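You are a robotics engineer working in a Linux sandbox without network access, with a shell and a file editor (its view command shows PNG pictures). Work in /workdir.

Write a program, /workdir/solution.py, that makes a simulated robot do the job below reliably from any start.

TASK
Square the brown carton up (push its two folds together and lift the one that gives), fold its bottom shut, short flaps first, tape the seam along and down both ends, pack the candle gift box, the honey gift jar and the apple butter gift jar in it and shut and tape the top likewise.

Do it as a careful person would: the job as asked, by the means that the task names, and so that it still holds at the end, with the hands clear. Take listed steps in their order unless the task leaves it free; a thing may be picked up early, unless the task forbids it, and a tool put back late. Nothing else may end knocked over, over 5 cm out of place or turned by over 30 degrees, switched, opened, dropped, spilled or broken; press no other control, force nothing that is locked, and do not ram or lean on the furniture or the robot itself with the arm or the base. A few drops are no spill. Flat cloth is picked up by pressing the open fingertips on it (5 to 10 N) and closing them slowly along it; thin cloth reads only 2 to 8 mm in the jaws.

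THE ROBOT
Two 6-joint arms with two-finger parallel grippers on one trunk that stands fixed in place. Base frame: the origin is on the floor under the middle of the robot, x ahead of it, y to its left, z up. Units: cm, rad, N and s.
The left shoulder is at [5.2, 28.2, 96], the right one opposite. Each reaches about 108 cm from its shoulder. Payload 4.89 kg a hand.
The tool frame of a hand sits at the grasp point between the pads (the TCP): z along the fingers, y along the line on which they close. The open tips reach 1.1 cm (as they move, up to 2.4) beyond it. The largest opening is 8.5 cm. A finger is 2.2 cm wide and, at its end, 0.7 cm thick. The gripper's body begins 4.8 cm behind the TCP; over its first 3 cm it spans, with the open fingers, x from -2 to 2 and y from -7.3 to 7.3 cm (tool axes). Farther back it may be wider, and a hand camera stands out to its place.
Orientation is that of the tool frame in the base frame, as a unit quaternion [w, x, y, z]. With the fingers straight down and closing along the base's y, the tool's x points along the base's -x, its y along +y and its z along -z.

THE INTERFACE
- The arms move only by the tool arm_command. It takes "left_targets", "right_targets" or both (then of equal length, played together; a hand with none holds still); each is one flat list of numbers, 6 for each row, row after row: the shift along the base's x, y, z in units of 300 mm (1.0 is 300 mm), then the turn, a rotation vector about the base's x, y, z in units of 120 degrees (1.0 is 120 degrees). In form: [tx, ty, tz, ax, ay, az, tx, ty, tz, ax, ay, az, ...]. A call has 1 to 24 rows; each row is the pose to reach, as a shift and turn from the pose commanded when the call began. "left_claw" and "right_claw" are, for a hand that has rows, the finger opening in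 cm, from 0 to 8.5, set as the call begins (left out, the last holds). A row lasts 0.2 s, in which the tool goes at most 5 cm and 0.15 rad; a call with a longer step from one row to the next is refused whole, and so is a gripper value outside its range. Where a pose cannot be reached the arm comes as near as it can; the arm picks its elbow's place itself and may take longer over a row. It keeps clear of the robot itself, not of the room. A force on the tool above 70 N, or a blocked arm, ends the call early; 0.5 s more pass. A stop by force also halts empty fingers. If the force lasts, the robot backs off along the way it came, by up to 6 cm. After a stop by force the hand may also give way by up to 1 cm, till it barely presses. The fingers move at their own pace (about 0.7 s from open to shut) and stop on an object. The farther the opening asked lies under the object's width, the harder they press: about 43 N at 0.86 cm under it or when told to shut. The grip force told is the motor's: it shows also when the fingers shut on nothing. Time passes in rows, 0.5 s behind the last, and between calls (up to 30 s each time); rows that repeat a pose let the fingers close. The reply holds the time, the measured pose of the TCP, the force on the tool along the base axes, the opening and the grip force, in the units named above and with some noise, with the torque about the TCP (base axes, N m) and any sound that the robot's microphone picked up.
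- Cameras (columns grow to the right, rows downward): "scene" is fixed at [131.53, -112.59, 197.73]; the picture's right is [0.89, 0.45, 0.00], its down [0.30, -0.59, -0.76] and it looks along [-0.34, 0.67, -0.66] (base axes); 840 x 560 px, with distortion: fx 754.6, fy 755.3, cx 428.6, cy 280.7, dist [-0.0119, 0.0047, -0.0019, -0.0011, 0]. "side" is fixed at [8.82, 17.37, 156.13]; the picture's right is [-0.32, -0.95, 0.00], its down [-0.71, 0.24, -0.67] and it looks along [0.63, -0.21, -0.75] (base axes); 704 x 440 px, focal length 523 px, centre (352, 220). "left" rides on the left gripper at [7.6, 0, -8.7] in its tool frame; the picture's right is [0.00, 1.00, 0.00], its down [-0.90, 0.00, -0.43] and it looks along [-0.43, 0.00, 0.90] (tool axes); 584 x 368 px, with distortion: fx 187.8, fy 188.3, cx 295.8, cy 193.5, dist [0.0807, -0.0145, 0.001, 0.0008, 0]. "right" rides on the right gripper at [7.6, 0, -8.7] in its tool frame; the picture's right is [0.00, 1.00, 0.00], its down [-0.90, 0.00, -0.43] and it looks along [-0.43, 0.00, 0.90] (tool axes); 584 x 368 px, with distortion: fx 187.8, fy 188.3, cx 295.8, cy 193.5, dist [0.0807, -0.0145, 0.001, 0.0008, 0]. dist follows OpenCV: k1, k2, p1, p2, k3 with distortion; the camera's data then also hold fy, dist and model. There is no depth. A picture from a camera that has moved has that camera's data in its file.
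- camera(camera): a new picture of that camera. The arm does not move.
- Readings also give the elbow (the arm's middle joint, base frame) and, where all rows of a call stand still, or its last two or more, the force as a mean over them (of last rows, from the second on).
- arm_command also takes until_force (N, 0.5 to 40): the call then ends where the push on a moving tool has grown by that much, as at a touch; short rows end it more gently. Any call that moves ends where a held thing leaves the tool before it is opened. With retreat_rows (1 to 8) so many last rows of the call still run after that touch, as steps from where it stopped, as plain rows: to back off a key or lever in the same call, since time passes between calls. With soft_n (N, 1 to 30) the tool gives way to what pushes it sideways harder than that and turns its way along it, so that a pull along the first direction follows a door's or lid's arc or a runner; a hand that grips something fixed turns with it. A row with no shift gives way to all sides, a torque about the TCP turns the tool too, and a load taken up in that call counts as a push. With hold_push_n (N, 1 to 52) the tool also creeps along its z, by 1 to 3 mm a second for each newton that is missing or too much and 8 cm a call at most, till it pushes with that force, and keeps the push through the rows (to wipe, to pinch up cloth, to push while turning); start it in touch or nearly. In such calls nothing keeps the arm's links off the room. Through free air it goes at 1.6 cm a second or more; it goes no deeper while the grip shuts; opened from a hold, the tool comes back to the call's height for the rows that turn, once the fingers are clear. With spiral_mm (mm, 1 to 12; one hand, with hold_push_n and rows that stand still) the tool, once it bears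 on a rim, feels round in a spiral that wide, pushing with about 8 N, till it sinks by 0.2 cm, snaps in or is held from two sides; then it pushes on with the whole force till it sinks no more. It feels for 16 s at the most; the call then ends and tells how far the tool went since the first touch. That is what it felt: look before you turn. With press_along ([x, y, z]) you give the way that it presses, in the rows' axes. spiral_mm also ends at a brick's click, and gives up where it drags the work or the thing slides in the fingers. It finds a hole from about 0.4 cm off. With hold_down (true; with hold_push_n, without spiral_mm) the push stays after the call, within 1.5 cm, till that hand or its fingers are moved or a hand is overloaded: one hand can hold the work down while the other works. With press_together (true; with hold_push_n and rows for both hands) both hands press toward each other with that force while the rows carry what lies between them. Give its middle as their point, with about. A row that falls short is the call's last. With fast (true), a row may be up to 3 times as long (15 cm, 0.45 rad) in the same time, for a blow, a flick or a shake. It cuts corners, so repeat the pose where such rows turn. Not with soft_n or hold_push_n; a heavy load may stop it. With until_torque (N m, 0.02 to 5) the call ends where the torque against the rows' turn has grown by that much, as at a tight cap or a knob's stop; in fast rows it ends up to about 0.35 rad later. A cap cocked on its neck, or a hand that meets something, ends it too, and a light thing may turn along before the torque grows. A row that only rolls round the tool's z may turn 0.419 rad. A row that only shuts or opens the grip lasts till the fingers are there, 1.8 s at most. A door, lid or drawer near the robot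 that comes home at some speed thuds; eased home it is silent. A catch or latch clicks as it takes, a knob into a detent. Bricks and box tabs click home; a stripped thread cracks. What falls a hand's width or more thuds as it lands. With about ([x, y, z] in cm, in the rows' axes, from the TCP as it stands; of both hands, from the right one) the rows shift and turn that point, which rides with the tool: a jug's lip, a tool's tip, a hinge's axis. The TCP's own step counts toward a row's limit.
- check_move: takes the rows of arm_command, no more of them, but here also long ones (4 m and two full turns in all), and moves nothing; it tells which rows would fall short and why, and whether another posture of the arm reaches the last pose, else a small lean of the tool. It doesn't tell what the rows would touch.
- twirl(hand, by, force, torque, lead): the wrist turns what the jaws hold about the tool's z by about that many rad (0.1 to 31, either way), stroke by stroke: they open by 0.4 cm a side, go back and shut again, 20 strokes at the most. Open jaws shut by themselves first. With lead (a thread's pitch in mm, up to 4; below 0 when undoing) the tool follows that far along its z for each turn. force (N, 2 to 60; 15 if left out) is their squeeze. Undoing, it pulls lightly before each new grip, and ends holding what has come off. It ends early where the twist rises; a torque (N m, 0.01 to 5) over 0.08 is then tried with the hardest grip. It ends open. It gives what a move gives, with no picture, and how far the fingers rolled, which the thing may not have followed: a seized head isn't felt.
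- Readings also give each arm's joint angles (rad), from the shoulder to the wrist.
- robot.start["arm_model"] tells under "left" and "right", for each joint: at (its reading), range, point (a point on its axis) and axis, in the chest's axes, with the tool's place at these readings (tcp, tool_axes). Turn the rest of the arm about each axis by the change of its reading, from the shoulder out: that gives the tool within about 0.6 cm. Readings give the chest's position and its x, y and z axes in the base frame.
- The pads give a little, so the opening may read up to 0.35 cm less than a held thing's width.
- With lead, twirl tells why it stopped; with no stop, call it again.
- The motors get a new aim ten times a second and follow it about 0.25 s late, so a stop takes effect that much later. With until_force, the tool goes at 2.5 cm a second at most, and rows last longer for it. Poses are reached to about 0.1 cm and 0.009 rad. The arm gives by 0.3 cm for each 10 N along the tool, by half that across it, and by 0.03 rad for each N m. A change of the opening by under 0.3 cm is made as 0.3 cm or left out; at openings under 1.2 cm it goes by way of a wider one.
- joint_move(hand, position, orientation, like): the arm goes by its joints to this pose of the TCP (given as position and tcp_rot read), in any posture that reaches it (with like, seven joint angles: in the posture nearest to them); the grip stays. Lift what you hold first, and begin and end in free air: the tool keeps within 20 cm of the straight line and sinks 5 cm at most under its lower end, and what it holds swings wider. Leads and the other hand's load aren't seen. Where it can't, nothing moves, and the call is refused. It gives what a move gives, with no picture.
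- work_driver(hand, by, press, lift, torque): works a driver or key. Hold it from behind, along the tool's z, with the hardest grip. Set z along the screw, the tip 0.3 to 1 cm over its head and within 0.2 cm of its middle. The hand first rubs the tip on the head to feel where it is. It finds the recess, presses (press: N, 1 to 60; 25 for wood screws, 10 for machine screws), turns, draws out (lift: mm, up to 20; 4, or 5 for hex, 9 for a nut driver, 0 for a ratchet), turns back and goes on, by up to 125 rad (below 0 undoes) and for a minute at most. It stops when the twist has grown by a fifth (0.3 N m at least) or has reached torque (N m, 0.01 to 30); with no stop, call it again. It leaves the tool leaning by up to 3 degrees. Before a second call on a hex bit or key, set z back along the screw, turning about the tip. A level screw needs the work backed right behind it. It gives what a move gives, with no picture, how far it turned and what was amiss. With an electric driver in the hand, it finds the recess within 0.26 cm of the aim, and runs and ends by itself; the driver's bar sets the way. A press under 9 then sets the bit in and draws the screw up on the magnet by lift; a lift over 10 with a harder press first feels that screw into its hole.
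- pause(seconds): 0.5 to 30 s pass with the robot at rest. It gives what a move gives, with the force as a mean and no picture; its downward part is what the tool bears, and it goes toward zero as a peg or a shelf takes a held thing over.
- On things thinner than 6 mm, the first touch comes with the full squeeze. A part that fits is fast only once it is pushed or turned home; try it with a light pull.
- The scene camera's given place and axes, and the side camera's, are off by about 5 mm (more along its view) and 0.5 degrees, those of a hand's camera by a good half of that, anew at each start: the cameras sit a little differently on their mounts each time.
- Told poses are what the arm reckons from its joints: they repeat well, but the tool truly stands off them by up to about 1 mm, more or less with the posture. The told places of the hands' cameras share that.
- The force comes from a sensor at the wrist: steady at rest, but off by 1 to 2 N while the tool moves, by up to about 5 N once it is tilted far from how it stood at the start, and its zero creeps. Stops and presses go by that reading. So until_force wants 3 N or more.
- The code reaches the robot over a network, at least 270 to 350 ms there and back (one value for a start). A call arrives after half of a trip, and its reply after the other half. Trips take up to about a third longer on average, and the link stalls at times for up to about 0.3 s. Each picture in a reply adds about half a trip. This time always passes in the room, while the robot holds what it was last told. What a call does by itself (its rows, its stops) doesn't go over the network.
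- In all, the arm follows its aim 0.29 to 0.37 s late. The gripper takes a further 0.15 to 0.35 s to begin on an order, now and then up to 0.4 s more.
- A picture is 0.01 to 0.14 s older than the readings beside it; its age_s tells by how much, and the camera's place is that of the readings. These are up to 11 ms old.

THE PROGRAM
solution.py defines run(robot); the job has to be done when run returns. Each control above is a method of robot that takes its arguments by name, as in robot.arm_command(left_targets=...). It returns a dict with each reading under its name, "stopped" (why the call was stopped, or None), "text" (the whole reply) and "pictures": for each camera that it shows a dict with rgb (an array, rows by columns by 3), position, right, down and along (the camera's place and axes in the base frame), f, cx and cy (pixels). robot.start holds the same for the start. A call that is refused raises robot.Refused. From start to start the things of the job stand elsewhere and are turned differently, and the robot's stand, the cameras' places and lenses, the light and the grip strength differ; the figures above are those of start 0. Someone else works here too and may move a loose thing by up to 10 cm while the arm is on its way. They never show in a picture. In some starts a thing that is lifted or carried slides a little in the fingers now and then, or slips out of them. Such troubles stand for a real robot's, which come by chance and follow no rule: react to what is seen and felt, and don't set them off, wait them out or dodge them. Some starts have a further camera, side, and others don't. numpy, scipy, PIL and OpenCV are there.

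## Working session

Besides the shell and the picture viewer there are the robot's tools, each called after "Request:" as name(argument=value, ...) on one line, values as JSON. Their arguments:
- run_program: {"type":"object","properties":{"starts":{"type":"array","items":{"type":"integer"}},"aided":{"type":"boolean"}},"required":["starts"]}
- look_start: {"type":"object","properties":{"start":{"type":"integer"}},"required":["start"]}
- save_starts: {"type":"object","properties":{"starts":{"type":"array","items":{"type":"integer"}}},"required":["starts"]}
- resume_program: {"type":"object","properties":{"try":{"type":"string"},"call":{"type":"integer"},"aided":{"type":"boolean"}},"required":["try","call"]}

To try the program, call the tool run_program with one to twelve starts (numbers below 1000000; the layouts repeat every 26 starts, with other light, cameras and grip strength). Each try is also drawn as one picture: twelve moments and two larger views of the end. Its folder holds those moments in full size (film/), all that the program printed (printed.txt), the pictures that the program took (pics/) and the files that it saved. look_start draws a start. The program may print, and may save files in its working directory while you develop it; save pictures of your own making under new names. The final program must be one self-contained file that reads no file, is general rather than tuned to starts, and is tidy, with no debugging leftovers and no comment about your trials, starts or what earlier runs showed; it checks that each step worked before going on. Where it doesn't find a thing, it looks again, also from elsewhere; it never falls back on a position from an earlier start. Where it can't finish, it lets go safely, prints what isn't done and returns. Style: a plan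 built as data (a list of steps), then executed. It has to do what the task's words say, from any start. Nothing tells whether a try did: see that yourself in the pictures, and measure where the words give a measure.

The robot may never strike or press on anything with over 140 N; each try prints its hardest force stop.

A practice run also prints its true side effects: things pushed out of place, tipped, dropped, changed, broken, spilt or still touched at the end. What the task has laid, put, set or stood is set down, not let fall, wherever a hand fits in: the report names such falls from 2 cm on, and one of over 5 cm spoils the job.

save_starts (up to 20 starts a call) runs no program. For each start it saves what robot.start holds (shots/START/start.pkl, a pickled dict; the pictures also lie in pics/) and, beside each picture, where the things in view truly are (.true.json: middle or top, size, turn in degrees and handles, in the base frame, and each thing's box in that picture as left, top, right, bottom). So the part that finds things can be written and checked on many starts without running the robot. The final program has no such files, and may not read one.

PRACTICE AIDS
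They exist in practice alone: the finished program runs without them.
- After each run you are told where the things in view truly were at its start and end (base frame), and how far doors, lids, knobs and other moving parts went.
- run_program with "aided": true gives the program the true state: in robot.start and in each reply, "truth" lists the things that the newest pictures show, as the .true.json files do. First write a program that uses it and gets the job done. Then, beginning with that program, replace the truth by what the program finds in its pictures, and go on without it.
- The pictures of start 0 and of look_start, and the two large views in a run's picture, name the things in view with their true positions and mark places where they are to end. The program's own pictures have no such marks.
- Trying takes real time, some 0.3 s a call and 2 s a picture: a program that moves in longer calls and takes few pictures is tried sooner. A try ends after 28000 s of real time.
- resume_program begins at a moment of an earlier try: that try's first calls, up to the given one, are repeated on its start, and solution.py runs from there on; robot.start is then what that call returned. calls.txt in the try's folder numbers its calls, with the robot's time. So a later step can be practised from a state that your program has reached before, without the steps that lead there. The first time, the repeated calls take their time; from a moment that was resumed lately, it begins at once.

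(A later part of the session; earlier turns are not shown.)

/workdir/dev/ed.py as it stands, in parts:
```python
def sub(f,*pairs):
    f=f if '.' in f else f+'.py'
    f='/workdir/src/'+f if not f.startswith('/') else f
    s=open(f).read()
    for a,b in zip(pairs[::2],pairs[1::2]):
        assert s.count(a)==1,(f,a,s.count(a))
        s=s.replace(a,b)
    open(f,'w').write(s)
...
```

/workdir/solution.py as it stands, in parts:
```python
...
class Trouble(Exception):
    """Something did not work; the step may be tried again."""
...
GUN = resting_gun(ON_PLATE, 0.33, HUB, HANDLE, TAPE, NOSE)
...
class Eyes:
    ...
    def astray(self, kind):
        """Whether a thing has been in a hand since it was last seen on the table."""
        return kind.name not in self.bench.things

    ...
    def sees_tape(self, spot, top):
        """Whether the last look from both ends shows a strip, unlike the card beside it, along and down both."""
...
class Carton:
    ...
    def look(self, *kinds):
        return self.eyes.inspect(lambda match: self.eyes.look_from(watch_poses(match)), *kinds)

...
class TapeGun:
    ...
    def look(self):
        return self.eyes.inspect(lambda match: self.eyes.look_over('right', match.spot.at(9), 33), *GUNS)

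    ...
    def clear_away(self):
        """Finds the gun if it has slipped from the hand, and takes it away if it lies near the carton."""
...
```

```bash
cd /workdir; sed -n 520,605p src/8b_gun.py; cat src/9_plan.py; python3 tmp/sheet.py 124_start267 471 517 523 524 526 528 529 530 533 536 541 544
```

```text
        arms.move(at(END + 2.5, low, 0, 0, 0), step=2.0)
        self.check_hold()
        arms.move(at(END + 2.5, low, 0, 0, 0))
        rest = arms.force('right')
        far = END + (arms.feel('right', -spot.u * 4.5, force=3) - at(END, low, 0, 0, 0)['right'].p) @ spot.u
        self.check_hold()
        self.hold_down()
        self.roll(spot, [(far, z, 0) for z in (low, low, top - 4.3, top - 2.5, top - 1)], 0, rest, self.PRESS)
        arms.move(*(at(far - 0.45 + 0.45 * cos(facing), top - 0.45 + 0.45 * sin(facing), facing, self.PRESS, 0)
                    for facing in range(15, 91, 15)), step=0.25)
        return rest

    def along_seam(self, spot, top, rest):
        """Rolls along the top. Once the tape holds the flaps, the left hand makes room and pins the carton."""
        arms, pin = self.arms, pin_pose(spot, top)
        press = self.roll(spot, [(u, top, 0) for u in (10, 8.5, 6, 3)], 90, rest, self.PRESS + 3)
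        arms.shift('left', UP * 3, step=0.5)
        arms.shift('left', spot.v * 10 - spot.u * 8 + UP * 3)
        arms.swing('left', moved(pin, spot.v * 6 - spot.u * 5 + UP * 4), 0)
        arms.move({'left': moved(pin, UP * 1.5)})
        arms.move({'left': moved(pin, -UP * 0.9)}, step=0.3)
        track = [(u, top, lean) for u, lean in ((0, 8), (-3, 17), (-6, 25), (-8.5, 31), (-10.6, 35))]
        self.roll(spot, track, 90, rest, press)

    def down_near_end(self, spot, top, rest):
        """Takes the roller round the near edge without a load, rolls down, and tilts the gun until its blade cuts."""
        arms, at, near = self.arms, partial(self.at, spot), -END - 0.25
        arms.move(*(at(near + 0.2 + 0.2 * cos(facing), top - 0.1 + 0.2 * sin(facing), facing, 0, lean)
                    for facing, lean in ((90, 38), (120, 44), (150, 50), (180, 56))), step=0.4)
        for _ in range(5):
            arms.move(at(near, top - 1.1, 180, 0, 56), step=0.4)
            if (arms.force('right') - rest)[2] < 8:
                break
            near -= 0.35
            arms.move(at(near + 0.35, top, 180, 0, 56), at(near, top, 180, 0, 56), step=0.4)
        track = [(near + 0.45, top - down, 56) for down in (1.4, 1.4, 2.4, 3.5, 4.6, self.TAB)]
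        press = self.roll(spot, track, 180, arms.force('right'), self.PRESS)
        arms.heard = ''
        for lean in (52, 48, 46, *range(44, 37, -1)):
            arms.move(at(*track[-1][:2], 180, press - 3, lean), step=0.4)
            if 'snap' in arms.heard:
                break
        arms.shift('right', -spot.u * (4 if 'snap' in arms.heard else 14), step=1.0)

    def withdraw(self, spot, lane, top):
        """Takes the left hand off the carton, and the gun back over it, without lingering, to where it began."""
        self.arms.shift('left', UP * 4, step=1.0)
        self.arms.shift('left', spot.v * 12 + UP * 6)
        self.arms.move(self.at(spot, -END - 4, top + 5, 180, 0, 42), self.at(spot, END + 4, top + 5, 90, 0, 0),
                       self.at(lane, WAITING, top - 2, 90, 0, 0), self.at(lane, WAITING, 5, 90, 0, 0),
                       gently=False)

    def lay_strip(self, kind, spot, hinge):
        lane, top = self.lane(spot), hinge + 0.4
        self.gauge(lane)
        self.shut_flaps(spot, hinge)
        self.hold_down()
        rest = self.up_far_end(spot, top)
        self.along_seam(spot, top, rest)
        self.down_near_end(spot, top, rest)
        self.eyes.expect(kind, spot, (90, 90, 90, 90))
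        self.withdraw(spot, lane, top)

    def still_there(self, match, view):
        """Whether the left hand sees the carton where it saw it in an earlier view."""
        before = fit([view], *match[:3]).spot
        now = self.eyes.inspect(lambda seen: self.eyes.look_from({'left': watch_poses(seen)['left']}), match.kind)
        return now.spot.near(before, 1.5, 3) or now.spot.near(match.spot, 1.5, 3)

    def tape(self, kind, hinge):
        if self.eyes.astray(GUN):
            self.carton.look(kind)
        self.gun.clear_away()
        match = self.carton.settle(kind)
        if self.eyes.sees_tape(match.spot, hinge + 0.4):
            return
        by_left = self.eyes.views[0]
        self.gun.take()
        if not self.still_there(match, by_left):
            raise Trouble('the carton has moved')
        self.lay_strip(kind, match.spot, hinge)
        self.gun.put_back()
        if not self.eyes.sees_tape(self.carton.look(kind).spot, hinge + 0.4):
            raise Trouble('the tape does not run along the seam and down both ends')


# ---------------------------------------------------------------- the job

Step = namedtuple('Step', 'what do')
TRIES = 5


class Job:
    def __init__(self, robot):
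        self.bench = Bench()
        self.arms = Arms(robot, self.bench)
        self.eyes = Eyes(robot, self.arms, self.bench)
        self.planner = Planner(self.eyes, self.bench)
        self.carton = Carton(self.arms, self.eyes, self.planner)
        self.gifts = Gifts(self.arms, self.eyes, self.planner, self.carton)
        self.gun = TapeGun(self.arms, self.eyes, self.planner, self.carton)
        self.rake = Rake(self.arms, self.eyes, self.planner, self.gifts, self.gun)
        self.taper = Taper(self.arms, self.eyes, self.carton, self.gun)

    def plan(self):
        carton, gifts, taper = self.carton, self.gifts, self.taper
        return [Step('find the things', self.eyes.take_stock),
                Step('choose where to work', self.planner.choose),
                Step('clear the way', gifts.clear_the_way),
                Step('bring the tape gun within reach', self.rake.fetch),
                Step('square the carton', carton.square),
                Step('turn it bottom up', partial(carton.turn, TUBE, BOTTOM_UP, (SIDE, HALF_TUBE))),
                Step('fold the short bottom flaps', partial(carton.fold_short_flaps, BOTTOM_UP, BOTTOM_HINGE)),
                Step('fold the long bottom flaps', partial(carton.fold_long_flaps, BOTTOM_UP, BOTTOM_HINGE, 0)),
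                Step('tape the bottom', partial(taper.tape, BOTTOM_UP, BOTTOM_HINGE)),
                Step('lay the carton on its side', partial(carton.turn, BOTTOM_UP, LYING, (HALF_TUBE, SIDE))),
                Step('stand it on its bottom', partial(carton.turn, LYING, UPRIGHT, (SIDE, 6.3))),
                Step('spread the long top flaps', carton.spread_flaps),
                *(Step(f'pack the {kind.name}', partial(gifts.pack, kind)) for kind in GOODS),
                Step('fold the short top flaps', partial(carton.fold_short_flaps, UPRIGHT, TOP_HINGE)),
                Step('fold the long top flaps', partial(carton.fold_long_flaps, UPRIGHT, TOP_HINGE, -55)),
                Step('tape the top', partial(taper.tape, UPRIGHT, TOP_HINGE)),
                Step('leave the tape gun in order', self.gun.tidy),
                Step('take the hands away', partial(self.arms.travel, {hand: aside(hand) for hand in HANDS}))]

    def let_go(self, for_good=False):
        """Gets the hands clear, and sets down whatever they hold: for good, even where it does not belong."""
        actions = [partial(self.arms.back_off, hand) for hand in HANDS] + [self.gun.put_back, self.gifts.put_down_held]
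        actions += [partial(self.arms.unload, hand) for hand in HANDS if for_good]
        for action in actions:
            try:
                action()
            except Trouble as trouble:
                print(f'letting go: {trouble}')

    def attempt(self, step):
        for count in range(1, TRIES + 1):
            try:
                step.do()
                return True
            except Trouble as trouble:
                print(f'{step.what}: {trouble}')
                self.let_go(for_good=count == TRIES)
        return False


def run(robot):
    job = Job(robot)
    plan = job.plan()
    for index, step in enumerate(plan):
        if not job.attempt(step):
            print('Not done: ' + '; '.join(left.what for left in plan[index:]))
            return
    print('The carton is packed and taped.')
```

```bash
cd /workdir; cat src/5_eyes.py; cat src/4_bench.py
```

```text
# ---------------------------------------------------------------- finding the things

GOODS = (CANDLES, HONEY, APPLE_BUTTER)
# From how high, and from how far short of each quarter of the table, it is surveyed.
SURVEYS = ((46, 15), (50, 28), (36, 10))


def printed_end(views, spot):
    """The flat carton's spot, heading for the end with the printed wall: that is the fold which can rise."""
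    grid = np.dstack([*np.meshgrid(np.arange(2, 14, 0.15), np.arange(-4.5, 4.5, 0.15)), np.full((60, 80), 1.2)])

    def roughness(way):
        total = 0.0
        for view in views:
            light, card = (view.sample(view.colours[name], way.world(grid)) for name in ('light', 'card'))
            shown = cv2.erode(cv2.blur(card, (9, 9)), disc(4)) > 0.6
            detail = np.abs(light - cv2.blur(light, (9, 9))) / (light + 10)
            total += float(detail[shown].sum()) / max(shown.sum(), 1000)
        return total

    return max((spot, spot.step(yaw=180)), key=roughness)


def lid_end(views, kind, spot):
    """A lying jar's spot, heading for its lid, which is darker than honey and lighter than apple butter."""
    band = [[(u, JAR_RADIUS * sin(a), JAR_RADIUS * (1 + cos(a))) for a in range(-50, 51, 10)]
            for u in np.arange(1.9, 3, 0.2)]

    def light(way):
        lights = np.array([view.sample(view.colours['light'], way.world(band)) for view in views])
        votes = np.array([view.sample(view.evidence(kind.shape()[0].look), way.world(band)) for view in views])
        return np.percentile(lights[votes >= min(votes.max(), 0.5)], 35)

    return (min if kind is HONEY else max)((spot, spot.step(yaw=180)), key=light)


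class Eyes:
    """Finds the things in pictures and keeps where they are."""

    def __init__(self, robot, arms, bench):
        self.robot, self.arms, self.bench = robot, arms, bench
        self.fixed = [camera for camera in robot.start['pictures'] if camera not in HANDS]
        self.known, self.views = {}, []

    def take(self, *cameras):
        return [View(self.robot.camera(camera=camera)['pictures'][camera], self.bench, 1.0 if camera in HANDS else 0.3)
                for camera in cameras]

    def look_over(self, hand, place, height):
        """Pictures of a place from two points above it."""
        poses = overlook(hand, place, height + 8, 12), overlook(hand, place, height)
        return [view for pose in poses for view in self.look_from({hand: pose})]

    def look_from(self, goals):
        """Pictures by the hands from these poses, one after the other if the arms would be in each other's way."""
        goals = {hand: self.arms.raised(hand, pose) for hand, pose in goals.items()}
        if len(goals) > 1 and self.arms.free_route(goals) is None:
            return [view for hand, pose in goals.items() for view in self.look_from({hand: pose})]
        self.arms.travel(goals, {hand: 8.5 for hand in goals if not self.arms.held[hand]})
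        return self.take(*goals)

    def only_for(self, name, views):
        """The views without the other things, whose colours could be taken for those of a small thing."""
        others = [points for other, points in self.bench.things.items() if other != name]
        return views if name == 'carton' else [view.blanked(others) for view in views]

    def keep(self, match):
        self.known[match.kind.name] = match
        self.bench.note(match.kind.name, extent(match))

    def expect(self, kind, spot, extras=None):
        """Notes where a thing should be now that it has been handled."""
        self.keep(Match(kind, spot, kind.extras if extras is None else extras, 0.0, False))

    def spot(self, kind):
        return self.known[kind.name].spot

    def astray(self, kind):
        """Whether a thing has been in a hand since it was last seen on the table."""
        return kind.name not in self.bench.things

    def survey(self, height, short):
        """Pictures of the whole table: of each quarter by a free hand, and by the fixed cameras."""
        cells = Bench.CELLS[self.bench.top & Bench.NEAR]
        along = np.linalg.svd(cells - cells.mean(axis=0), full_matrices=False)[2][0]
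        quarters = [part.mean(axis=0) for part in np.array_split(cells[np.argsort(cells @ along * along[1])], 4)]
        views = []
        for right, left in ((0, 2), (1, 3)):
            views += self.look_from({hand: overlook(hand, quarters[index], height, short)
                                     for hand, index in (('left', left), ('right', right)) if not self.arms.held[hand]})
        return views + self.take(*self.fixed)

    def searches(self, views, kinds):
        """The best fit for each form of a thing, wherever no other thing is known to be."""
        name, free = kinds[0].name, Bench.NEAR.copy()
        for other, points in self.bench.things.items():
            if other != name:
                free &= depth_inside(~self.bench.footprint(points)) > 1.5
        yaw = self.known[name].spot.yaw if name in self.known else 0.0
        return [search(views, kind, free, yaw) for kind in kinds]

    def seek(self, views, *kinds):
        """Looks for a thing anywhere in the views, and tells whether it is found."""
        match = best_of(self.searches(self.only_for(kinds[0].name, views), kinds))
        if match.sound:
            self.keep(match)
        return match.sound

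    def hunt(self, *kinds):
        """Finds a thing that is not where it was: over the place where a hand lost it, or else by surveys."""
        name = kinds[0].name
        lost = self.arms.lost.get(name)
        if lost and self.seek(self.look_over(*lost, 42) + self.take(*self.fixed), *kinds):
            return
        if not any(self.seek(self.survey(*survey), *kinds) for survey in SURVEYS):
            raise Trouble(f'the {name} is not to be found')

    def take_stock(self):
        """Maps the table and finds all that the job needs."""
        views = self.take(*HANDS, *self.fixed)
        self.bench.find_top(views)
        self.bench.find_obstacles()
        for survey in SURVEYS:
            views += self.survey(*survey)
            self.bench.find_top(views)
            missing = [kind.name for kind in (FLAT, GUN, *GOODS) if not self.seek(views, kind)]
            if not missing:
                self.bench.find_obstacles()
                self.expect(FLAT, printed_end(views, self.spot(FLAT)))
                return
        raise Trouble('not found: ' + ', '.join(missing))

    def sees_tape(self, spot, top):
        """Whether the last look from both ends shows a strip, unlike the card beside it, along and down both."""
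        def contrast(view, track):
            grid = spot.world([[(u, v, z) for v in (-1, 0, 1, -5.5, -4.5, -3.5, 3.5, 4.5, 5.5)] for u, z in track])
            layers = view.sample(view.colours['blueness'], grid), np.log(view.sample(view.colours['light'], grid) + 1)
            return sum(np.abs(np.median(layer[:, :3], axis=1) - np.median(layer[:, 3:], axis=1)) for layer in layers)

        seam = np.max([contrast(view, [(u, top) for u in range(-8, 9, 2)]) for view in self.views], axis=0)
        tabs = [contrast(view, [(side * END, top - down) for down in (1.5, 2.5, 3.5)])
                for view, side in zip(self.views, (-1, 1))]
        return min(seam.min(), np.min(tabs)) > 0.15

    def inspect(self, look, *kinds, tolerance=3.0):
        """Sees a thing in the near views that `look` takes of its last known place, and follows it if it has moved."""
        for _ in range(4):
            before = self.known[kinds[0].name]
            views = self.views = self.only_for(kinds[0].name, look(before))
            match = best_of([fit(views, kind, before.spot, before.extras if kind is before.kind else None)
                             for kind in kinds])
            if match.kind is not kinds[0]:
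                match = best_of([match, *self.searches(views, kinds)])
            if match.sound:
                self.keep(match)
                if match.spot.near(before.spot, tolerance, 12) and match.kind is before.kind:
                    return match
            elif not self.seek(views + self.take(*self.fixed), *kinds):
                self.hunt(*kinds)
        raise Trouble(f'the {kinds[0].name} is not to be seen as it should be')

    def inspect_from(self, hand, pose, kind):
        return self.inspect(lambda _: self.look_from({hand: pose}), kind).spot


# ---------------------------------------------------------------- the table and what stands on it

def disc(radius):
    return cv2.getStructuringElement(cv2.MORPH_ELLIPSE, (2 * round(radius) + 1,) * 2)


def depth_inside(mask):
    return cv2.distanceTransform(mask.astype(np.uint8), cv2.DIST_L2, 5)


class Bench:
    """A map of the table in cells of 1 cm, with the height of everything known to stand on it."""
    CORNER = vec(-40, -160)
    CELLS = np.dstack([*np.meshgrid(np.arange(230), np.arange(290)), np.zeros((290, 230))]) + (*CORNER, TABLE)
    NEAR = np.linalg.norm(CELLS[..., :2], axis=2) < 140
    TALL = 28.0

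    def __init__(self):
        self.top = self.plain = np.zeros(self.CELLS.shape[:2], bool)
        self.inset = self.bare = np.zeros(self.top.shape, np.float32)
        self.ground = np.zeros(self.top.shape, np.float32)
        self.things, self.roofs = {}, {}

    def read(self, layer, points):
        cells = np.clip(np.round(points[..., :2] - self.CORNER), 0, vec(*layer.shape[::-1]) - 1).astype(int)
        return layer[cells[..., 1], cells[..., 0]]

    def footprint(self, points):
        mask = np.zeros(self.top.shape, np.uint8)
        cv2.fillConvexPoly(mask, cv2.convexHull(np.round(points[:, :2] - self.CORNER).astype(np.int32)), 1)
        return mask.astype(bool)

    def find_top(self, views):
        """Takes the outline of the table from the large stretches of its colour."""
        def votes(colour):
            return sum(view.trust * view.sample(view.colours[colour], self.CELLS) for view in views)

        self.bare = votes('table')
        seen = (self.bare > np.maximum(0.25, 0.6 * (votes('card') + votes('red')))).astype(np.uint8)
        _, labels, stats, _ = cv2.connectedComponentsWithStats(cv2.morphologyEx(seen, cv2.MORPH_OPEN, disc(3)))
        large = 1 + np.flatnonzero(stats[1:, cv2.CC_STAT_AREA] > 700)
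        if not len(large):
            raise Trouble('the table is not in sight')
        self.top = self.footprint(self.CELLS[np.isin(labels, large)])
        self.inset = depth_inside(self.top) - depth_inside(~self.top)
        self.plain = self.inset > 1

    def slope_over(self, points):
        """The heights of an unknown thing that covers these points: it rises steeply from its edge before the robot."""
        corners = cv2.approxPolyDP(cv2.convexHull(points[:, :2].astype(np.float32)), 1.5, True)[:, 0]
        inward = (np.roll(corners, -1, axis=0) - corners) @ np.array([[0, 1], [-1, 0]])
        front = np.argmax(np.linalg.norm(inward, axis=1) * ((inward * corners).sum(axis=1) > 0))
        depth = (self.CELLS[..., :2] - corners[front]) @ unit(inward[front])
        return np.where(self.footprint(points), np.maximum(2 + 2 * depth, 2), -40)

    def find_obstacles(self):
        """Whatever hides the table and is none of the job's things counts as tall, and so does all behind the table."""
        hidden = (self.inset > 1) & (self.bare < 0.25)
        for points in self.things.values():
            hidden &= depth_inside(~self.footprint(points)) > 4
        count, labels = cv2.connectedComponents(cv2.morphologyEx(hidden.astype(np.uint8), cv2.MORPH_OPEN, disc(2)))
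        behind = np.any([self.read(self.top, self.CELLS * share) for share in np.linspace(0.3, 1, 36)], axis=0)
        behind = cv2.morphologyEx((behind & (self.inset <= 1)).astype(np.uint8), cv2.MORPH_OPEN, disc(3)) > 0
        slopes = [self.slope_over(self.CELLS[labels == label]) for label in range(1, count)]
        slopes.append(np.where(behind, 2 + 2 * depth_inside(behind), -40))
        self.ground = np.minimum(np.max(slopes, axis=0), self.TALL)
        self.plain = (self.inset > 1) & (depth_inside(labels == 0) > 1)
        self.roofs = {}

    def note(self, name, points):
        """Keeps where a thing is, by points that span it; with no points, forgets it."""
        self.things.pop(name, None)
        if points is not None:
            self.things[name] = points
        self.roofs = {}

    def heights(self, without=()):
        table = (self.inset > -3) & ('table' not in without)
        heights = np.where(table, np.maximum(self.ground, 0), self.ground).astype(np.float32)
        for name, points in self.things.items():
            if name not in without:
                heights[self.footprint(points)] = points[:, 2].max() - TABLE
        return heights

    def headroom(self, balls, without=()):
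        """The least room between these balls and anything under or beside them."""
        if without not in self.roofs:
            heights = self.heights(without)
            self.roofs[without] = np.array([cv2.dilate(heights, disc(radius)) for radius in range(0, 13, 2)])
        radii = np.arange(0, 13, 2)[:, None]
        roofs = np.array([self.read(roof, balls) for roof in self.roofs[without]])
        above = balls[:, 2] - TABLE - roofs
        distance = np.hypot(np.maximum(radii - 1, 0), np.maximum(above, 0)) + np.minimum(above, 0) * (radii == 0)
        return float((distance.min(axis=0) - balls[:, 3]).min())
```

View /workdir/tmp/a.png

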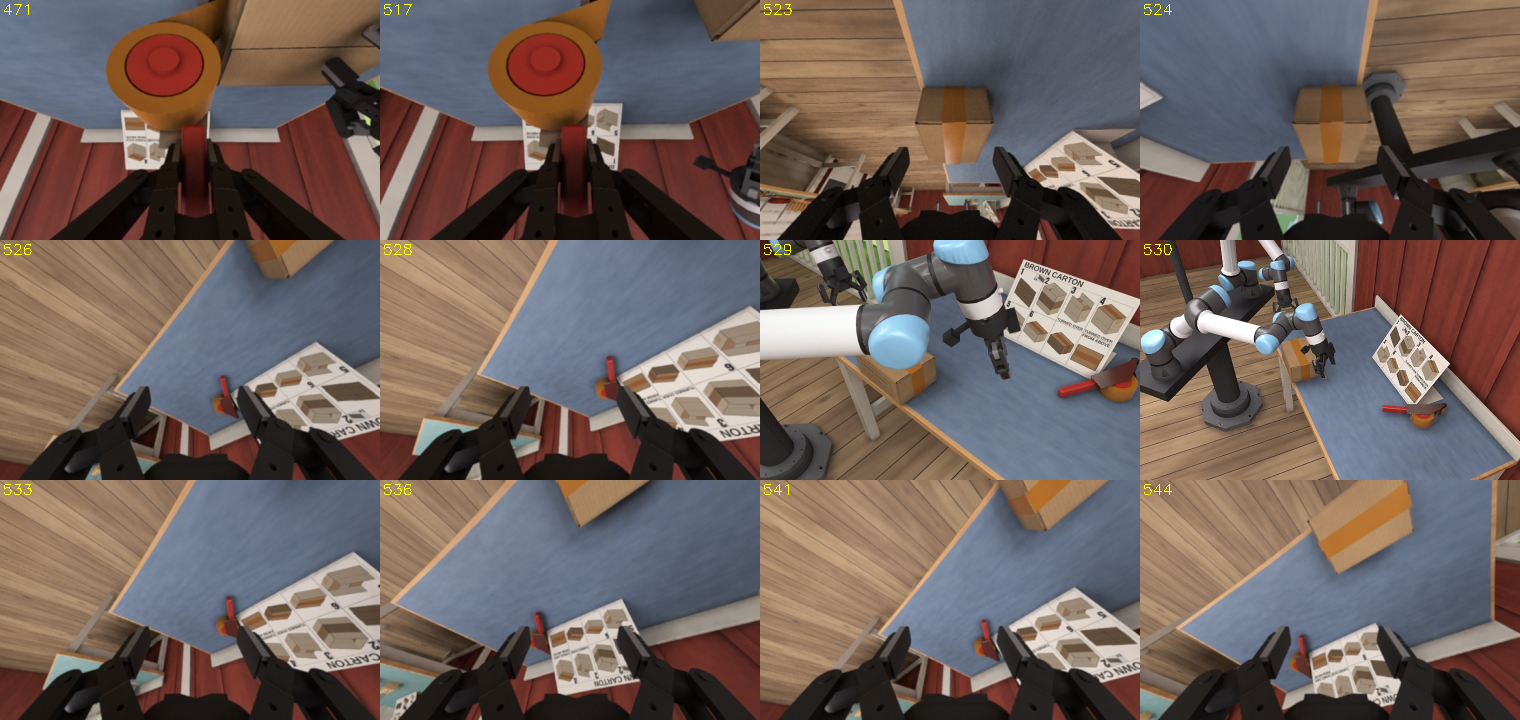

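```bash
cd /workdir; cat src/7_carton.py; cat dev/b.sh; cat dev/ed.py; cat tmp/tidy.py
```

```text
# ---------------------------------------------------------------- working on the carton

def both(opening):
    return dict.fromkeys(HANDS, opening)


def distance_to(spot, points):
    """The least distance from the standing carton at this spot to any of these points, seen from above."""
    return np.linalg.norm(np.maximum(np.abs(spot.local(points)[:, :2]) - (END, SIDE), 0), axis=1).min()


class Carton:
    """Slides, squares, turns and folds the carton."""

    def __init__(self, arms, eyes, planner):
        self.arms, self.eyes, self.planner = arms, eyes, planner

    def look(self, *kinds):
        return self.eyes.inspect(lambda match: self.eyes.look_from(watch_poses(match)), *kinds)

    def come_down(self, poses, claws, height=7.0):
        self.arms.travel(lifted(poses, height), claws)
        self.arms.approach(poses)

    def rise(self, height):
        poses = lifted(self.arms.aim, height)
        self.arms.move({hand: within_reach(hand, poses[hand]) for hand in HANDS}, step=2.0)

    def slide_once(self, route):
        """Takes the flat carton along a route under two fingertips, set as far apart as the arms allow."""
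        def worth(choice):
            stations = [slide_poses(spot, *choice) for spot in (route[0], route[len(route) // 2], route[-1])]
            on_table = min(bench.read(bench.inset, pose.p) for poses in stations for pose in poses.values())
            return 3 * min(3.0, on_table, self.planner.margins(map(Station, stations)).min()) + choice[1]

        bench = self.planner.bench
        choices = [(way, reach) for way in range(0, 360, 15) for reach in (7, 9, 11, 13, 15, 17)
                   if reach * abs(cos(way)) <= HALF_FLAT - 2.5 and reach * abs(sin(way)) <= HALF_TUBE - 2.5]
        choice = max(choices, key=worth)
        start = slide_poses(route[0], *choice)
        self.arms.travel(lifted(start, 2.5), both(0))
        heights = {hand: self.arms.feel(hand, -UP * 4.5)[2] - start[hand].p[2] - 0.3 for hand in HANDS}
        self.arms.move(*({hand: moved(pose, UP * heights[hand]) for hand, pose in slide_poses(spot, *choice).items()}
                         for spot in route), step=1.0, turn=0.06)
        self.rise(6)
        self.eyes.expect(FLAT, route[-1])

    def slide(self):
        """Brings the flat carton to where it can be squared."""
        goal = self.planner.square
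        enough = min(1.5, self.planner.squaring_margins(goal).min() - 0.8)
        for _ in range(7):
            spot = self.look(FLAT).spot
            if spot.near(goal, 3, 8) and self.planner.squaring_margins(spot).min() >= enough:
                return
            route = self.planner.slide_route(spot, goal)[0]
            self.slide_once([stop for stop in route if abs(wrap(stop.yaw - spot.yaw)) <= 45])
        raise Trouble('the carton does not slide to its place')

    def open_up(self, spot):
        """Pushes the two folds together and lifts the one that gives. Tells the spot as the fingers felt it."""
        arms = self.arms
        arms.travel(lifted({'left': heel_pose(spot, 0, 1.5), 'right': fold_pose(spot, 0, -1.7, 0.3)}, 3), both(5))
        for hand in HANDS:
            arms.feel(hand, -UP * 4)
            if arms.aim[hand].p[2] > TABLE + tip_reach(5) + 0.5:
                raise Trouble(f'the {hand} hand came down on the carton')
            arms.shift(hand, UP * 0.05)
        arms.feel('right', -spot.u * 5, force=8)
        heel, fold = arms.aim['left'], arms.aim['right']
        if abs((fold.p - heel.p) @ spot.u - 2 * HALF_FLAT - 2.0) > 1.0:
            raise Trouble('the folds are not between the hands')
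        spot = spot.step(spot.local(heel.p)[0] + HALF_LENGTH + 1.1)
        arms.move({'left': moved(heel, spot.u * 1.4), 'right': moved(fold, -spot.u * 1.65)}, step=0.2)
        stages = ((5, 1.4, 1.65, 1.0), (10, 1.4, 1.6, 1.0), (20, 0.8, 1.0, 1.0),
                  (30, 0.4, 0.5, 1.3), (45, 0.2, 0.3, 1.6), (60, 0.0, 0.1, 1.6))
        arms.move(*({'left': moved(heel, spot.u * push), 'right': fold_pose(spot, angle, press, depth)}
                    for angle, push, press, depth in stages), step=0.6)
        return spot

    def square(self):
        """Opens the carton into a tube and bends it past square, since its creases spring back."""
        arms, match = self.arms, self.look(self.eyes.known['carton'].kind)
        if match.kind is FLAT:
            self.slide()
            spot, angle = self.open_up(self.eyes.spot(FLAT).step(-HALF_WIDTH)), 60
        else:
            spot, angle = match.spot, match.extras[0]
            self.come_down({'left': heel_pose(spot, 0, 1.0), 'right': fold_pose(spot, angle, -1.5)}, both(5), 15)
        self.eyes.expect(TUBE, spot, (angle,))
        arms.move(*({'left': heel_pose(spot, lean, gap)} for lean, gap in ((0, 0.5), (38, 1.0), (38, 0.5))),
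                  step=1.0, turn=0.08)
        arms.move(*({'right': fold_pose(spot, a, 0.1)} for a in np.arange(angle + 5, 108, 5)), step=1.3)
        arms.move(*({'left': moved(heel_pose(spot, 38, gap), UP * height), 'right': fold_pose(spot, a, 0.2)}
                    for gap, height, a in ((6.5, 3, 108), (14.5, 12, 112))), step=2.0)
        arms.move(*({'right': fold_pose(spot, a, 0.2)} for a in range(115, 136, 5)), step=1.0)
        arms.wait(15)
        arms.move(*({'right': fold_pose(spot, a, 0.2 if a > 100 else -0.2)} for a in range(130, 59, -5)), step=1.3)
        arms.shift('right', UP * 8)
        self.eyes.expect(TUBE, spot)
        self.check_square()

    def check_square(self):
        match = self.look(TUBE)
        if match.extras[0] < 12:
            self.eyes.expect(FLAT, match.spot.step(HALF_WIDTH))
        if match.extras[0] < 68:
            raise Trouble(f'the walls stand at only {match.extras[0]:.0f} degrees')

    def best_hold(self, route, height):
        """The room that the hands have to take the carton along a route, and the roll of theirs that gives the most."""
        def ease(share):
            stations = [Station(clamp_poses(spot, height, share, 3)) for spot in route]
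            stations += [Station(clamp_poses(spot, height + 10, share, 6)) for spot in (route[0], route[-1])]
            return min(self.planner.margins(stations).min(), 3)

        return max(((ease(share), share) for share in (0.5, 0.25, 0.75, 0, 1)), key=lambda choice: choice[0])

    def carry(self, start, goal, heights, turning, lift=1.5):
        """Squeezes the carton between the hands and sets it on another spot, with or without a quarter turn there."""
        def poses(spot, share, gap, raised=0.0):
            angle = 90 * share * turning
            return clamp_poses(spot, heights[0] * cos(angle) + heights[1] * sin(angle) + raised, share, gap)

        arms, route = self.arms, [start.toward(goal, share) for share in np.linspace(0, 1, 6)]
        first = 0 if turning else self.best_hold(route, heights[0])[1]
        if self.planner.margins([Station(poses(spot, first, 3)) for spot in route]).min() < -1.5:
            raise Trouble('the arms cannot get round the carton')
        arms.travel(lifted(poses(start, first, 5.5), 8), CLAMP_CLAWS)
        arms.approach(poses(start, first, 3.0))
        rest = {hand: arms.force(hand) for hand in HANDS}
        arms.move(poses(start, first, -0.35), step=0.4)
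        raised = 0.0
        try:
            if min((arms.force(hand) - rest[hand]) @ out for hand, out in at_ends(start)) < 3:
                raise Trouble('the carton is not between the hands')
            raised = lift
            arms.move(*(poses(spot, first, -0.35, lift) for spot in route),
                      *(poses(goal, share, -0.35, lift) for share in np.linspace(0, 1, 13) if turning), step=1.5)
        finally:
            held = lifted(arms.aim, -raised)
            apart = unit((held['right'].p - held['left'].p) * vec(1, 1, 0))
            opened = [{'left': moved(held['left'], -apart * gap), 'right': moved(held['right'], apart * gap)}
                      for gap in (0.85, 3.4, 5.9)]
            arms.move(held, opened[0], step=0.4)
            arms.move(opened[1], lifted(opened[2], 10), step=1.5)

    def turn(self, before, after, heights):
        """Turns the carton by a quarter, away from the robot, onto the work spot."""
        match = self.look(before, after) if self.eyes.known['carton'].kind is after else self.look(before)
        if match.kind is before:
            middle = match.spot.step(HALF_WIDTH * cos(match.extras[0])) if before is TUBE else match.spot
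            self.carry(middle, self.planner.work, heights, True)
            self.eyes.expect(after, self.planner.work)
            if self.look(after, before).kind is not after:
                raise Trouble('the carton did not turn')

    def grip_height(self, match):
        """How high to take the standing carton: at the middle of its walls, or higher to clear what lies beside it."""
        middle = HALF_TUBE if match.kind is BOTTOM_UP else 6.3
        return max((middle, middle + 2.5), key=lambda height: min(self.best_hold([match.spot], height)[0], 1.0))

    def take_to(self, match, goal):
        """Takes the standing carton to another spot, and finds it there."""
        self.carry(match.spot, goal, [self.grip_height(match)] * 2, False, 0.6 if match.kind is BOTTOM_UP else 0.0)
        self.eyes.expect(match.kind, goal, match.extras)
        return self.look(match.kind)

    def settle(self, kind):
        """Finds the standing carton, and takes it back to the work spot if it has come far from there."""
        match = self.look(kind)
        return match if match.spot.near(self.planner.work, 3, 8) else self.take_to(match, self.planner.work)

    def give_way(self, name):
        """Takes the standing carton away from a thing that has fallen beside it. Tells whether there was any need."""
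        def worth(goal):
            route = [match.spot.toward(goal, share) for share in (0.2, 0.6, 1)]
            others = min(planner.bench.headroom(carpet(spot, END, SIDE), ('table', 'carton', name)) for spot in route)
            lack = min(self.best_hold([goal], height)[0] - 2, others - 2, planner.support(goal, END, SIDE) - 1, 0)
            gaps = min(distance_to(goal, points), 16) + 3 * min(distance_to(route[0], points), 2)
            return gaps + 10 * lack - 0.1 * norm(goal.p - match.spot.p)

        planner, match, points = self.planner, self.eyes.known['carton'], extent(self.eyes.known[name])
        if match.kind not in (BOTTOM_UP, UPRIGHT) or distance_to(match.spot, points) > 12:
            return False
        match = self.look(match.kind)
        height = self.grip_height(match)
        steps = [heading(way) * length for way in range(0, 360, 20) for length in (6, 11, 16)]
        self.take_to(match, max((match.spot.step(*step[:2]) for step in steps), key=worth))
        return True

    def bend(self, poses, angles, seconds, guarded=()):
        """Takes a pair of flaps through angles and holds them at the last. Both hands must feel their flap there."""
        rest = {hand: self.arms.force(hand) for hand in HANDS}
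        if guarded and self.arms.move(*map(poses, guarded), step=0.5, until=20):
            self.arms.move(poses(guarded[0]), step=1.0)
            raise Jammed('the flaps catch on something')
        self.arms.move(*map(poses, angles), step=0.7)
        self.arms.wait(seconds)
        if min(norm(self.arms.force(hand) - rest[hand]) for hand in HANDS) < 1.3:
            raise Trouble('a hand has missed its flap')

    def fold_short_flaps(self, kind, hinge):
        """Bends both short flaps far past level and holds them there, so that they stay down."""
        match = self.settle(kind)
        poses = partial(short_flap_poses, match.spot, hinge)
        self.come_down(poses(0, 3), both(3))
        self.bend(poses, range(151, 158, 3), 15, guarded=range(0, 150, 5))
        self.arms.move(*map(poses, range(150, 59, -10)), lifted(poses(60), 10), step=1.2)
        self.eyes.expect(kind, match.spot, (90, 90, *match.extras[2:]))

    def fold_long_flaps(self, kind, hinge, start):
        """Folds both long flaps down from an angle and holds them, so that one hand can shut them later."""
        spot = self.settle(kind).spot
        poses = partial(long_flap_poses, spot, hinge)
        self.come_down(poses(start, 2.0), both(6), 5)
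        try:
            self.bend(poses, range(65, 101, 5), 20, guarded=range(start, 61, 5))
        except Jammed:
            self.rise(10)
            self.fold_short_flaps(kind, hinge)
            raise
        self.arms.move(*map(poses, range(95, 19, -5)), lifted(poses(20, 3), 6), step=1.0)
        self.eyes.expect(kind, spot, (90, 90, 52, 52))

    def spread_flaps(self):
        """Bends the long top flaps outward, to make room for a hand."""
        spot = self.settle(UPRIGHT).spot
        poses = partial(spread_poses, spot)
        self.come_down(poses(0, 1.5), both(3))
        self.bend(poses, range(0, 81, 5), 2)
        self.arms.move(*map(poses, range(75, 19, -5)), lifted(poses(20), 8), step=1.5)
        self.eyes.expect(UPRIGHT, spot, (0, 0, -44, -44))


#!/bin/bash
# b.sh ['{opt}' [experiment file]] -> solution.py with spy (dev); b.sh final -> plain
cd /workdir; cat src/[0-9]*.py > tmp/sol.py; cat tmp/sol.py > solution.py
if [ "$1" != final ]; then echo "OPT = ${1:-{\}}" >> solution.py; cat dev/spy.py >> solution.py; fi
if [ -n "$2" ]; then cat dev/$2 >> solution.py; fi
python3 -c "import ast;ast.parse(open('/workdir/solution.py').read())"
def sub(f,*pairs):
    f=f if '.' in f else f+'.py'
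    f='/workdir/src/'+f if not f.startswith('/') else f
    s=open(f).read()
    for a,b in zip(pairs[::2],pairs[1::2]):
        assert s.count(a)==1,(f,a,s.count(a))
        s=s.replace(a,b)
    open(f,'w').write(s)
def cut(f,a,b,new):
    f=f if '.' in f else f+'.py'
    f='/workdir/src/'+f
    s=open(f).read(); assert s.count(a)==1,(f,a,s.count(a))
    i=s.index(a); j=s.index(b,i+1) if b else len(s)
    open(f,'w').write(s[:i]+new+s[j:])
import ast,re,collections
s=open('/workdir/solution.py').read(); t=ast.parse(s)
words=collections.Counter(re.findall(r'[A-Za-z_]\w*',re.sub(r'""".*?"""','',re.sub(r'#.*','',s),flags=re.S)))
names=set()
for n in ast.walk(t):
    if isinstance(n,(ast.FunctionDef,ast.ClassDef)): names.add(n.name)
    elif isinstance(n,ast.Name) and isinstance(n.ctx,ast.Store): names.add(n.id)
    elif isinstance(n,ast.Attribute) and isinstance(n.ctx,ast.Store): names.add(n.attr)
    elif isinstance(n,ast.alias): names.add((n.asname or n.name).split('.')[0])
print('once:',[n for n in names if words[n]<2])
for f in ast.walk(t):
    if isinstance(f,ast.FunctionDef):
        st={n.id for n in ast.walk(f) if isinstance(n,ast.Name) and isinstance(n.ctx,ast.Store)}|{a.arg for a in f.args.args}
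        ld={n.id for n in ast.walk(f) if isinstance(n,ast.Name) and isinstance(n.ctx,ast.Load)}
        u=st-ld-{'_','self'}
        if u: print('unused in',f.name,u)
import builtins
defined=names|set(dir(builtins))|{a.arg for f in ast.walk(t) if isinstance(f,(ast.FunctionDef,ast.Lambda)) for a in f.args.args+f.args.kwonlyargs+[x for x in (f.args.vararg,f.args.kwarg) if x]}|{h.name for h in ast.walk(t) if isinstance(h,ast.ExceptHandler)}
print('undefined:',{n.id for n in ast.walk(t) if isinstance(n,ast.Name)}-defined)
print('long:',[i+1 for i,l in enumerate(s.split('\n')) if len(l)>120], 'lines',s.count('\n'))
print(re.findall(r'.*(?:open\(|truth|start \d|debug|TODO|pickle).*',s))
```

```bash
cd /workdir; grep -n -A2 "^class .*\(Trouble\|Exception\)" src/*.py; grep -n "except " src/*.py; grep -n "Missing" src/*.py; sed -n 1,30p src/1_base.py
```

```text
src/1_base.py:29:class Trouble(Exception):
src/1_base.py-30-    """Something did not work; the step may be tried again."""
src/1_base.py-31-
--
src/1_base.py:33:class Jammed(Trouble):
src/1_base.py-34-    """Flaps have caught on something."""
src/1_base.py-35-
--
src/1_base.py:37:class Cramped(Trouble):
src/1_base.py-38-    """A hand has no room where it is needed."""
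src/1_base.py-39-
--
src/1_base.py:41:class Slipped(Trouble):
src/1_base.py-42-    """What a hand held has moved in its fingers or left them."""
src/1_base.py-43-
src/2_arms.py:189:            except self.robot.Refused as refusal:
src/7_carton.py:219:        except Jammed:
src/8b_gun.py:260:            except Cramped:
src/9_plan.py:47:            except Trouble as trouble:
src/9_plan.py:55:            except Trouble as trouble:
"""Makes up a flat carton, tapes its bottom, packs three gifts in it and tapes its top.

Lengths are in cm and forces in N. Angles are in degrees, but for joint angles and the size of rows (rad).
"""
import copy
import itertools
import math
import re
from collections import namedtuple
from functools import partial

import cv2
import numpy as np
from scipy.optimize import minimize
from scipy.spatial.transform import Rotation

HANDS = ('left', 'right')
UP = np.array([0.0, 0.0, 1.0])
TABLE = 74.0

# The carton: half its inside length and width, the height of its walls, the length of its flaps, its board.
HALF_LENGTH, HALF_WIDTH, WALL, FLAP, BOARD = 11.0, 7.5, 11.1, 7.5, 0.35
HALF_TUBE = WALL / 2 + FLAP
HALF_FLAT = HALF_LENGTH + HALF_WIDTH + 0.1
END = HALF_LENGTH + BOARD
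SIDE = HALF_WIDTH + BOARD


class Trouble(Exception):
    """Something did not work; the step may be tried again."""
```

```bash
cd /workdir; python3 - <<'E'
import sys; sys.path.insert(0,'dev')
from ed import sub
sub('1_base','''class Slipped(Trouble):''','''class Missing(Trouble):
    """A thing is nowhere to be seen."""


class Slipped(Trouble):''')
sub('5_eyes',"raise Trouble(f'the {name} is not to be found')","raise Missing(f'the {name} is not to be found')")
sub('8b_gun','''        if self.eyes.astray(GUN):
            self.carton.look(kind)
        self.gun.clear_away()
        match''','''        taped = self.eyes.astray(GUN) and self.eyes.sees_tape(self.carton.look(kind).spot, hinge + 0.4)
        try:
            self.gun.clear_away()
        except Missing:
            if taped:
                return
            raise
        match''')
E
dev/b.sh final; python3 tmp/tidy.py; diff solution.py tmp/solution_123.py
```

```text
once: []
undefined: set()
long: [] lines 2447
[]
41,44d40
< class Missing(Trouble):
<     """A thing is nowhere to be seen."""
< 
< 
996c992
<             raise Missing(f'the {name} is not to be found')
---
>             raise Trouble(f'the {name} is not to be found')
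2360,2366c2356,2358
<         taped = self.eyes.astray(GUN) and self.eyes.sees_tape(self.carton.look(kind).spot, hinge + 0.4)
<         try:
<             self.gun.clear_away()
<         except Missing:
<             if taped:
<                 return
<             raise
---
>         if self.eyes.astray(GUN):
>             self.carton.look(kind)
>         self.gun.clear_away()
```

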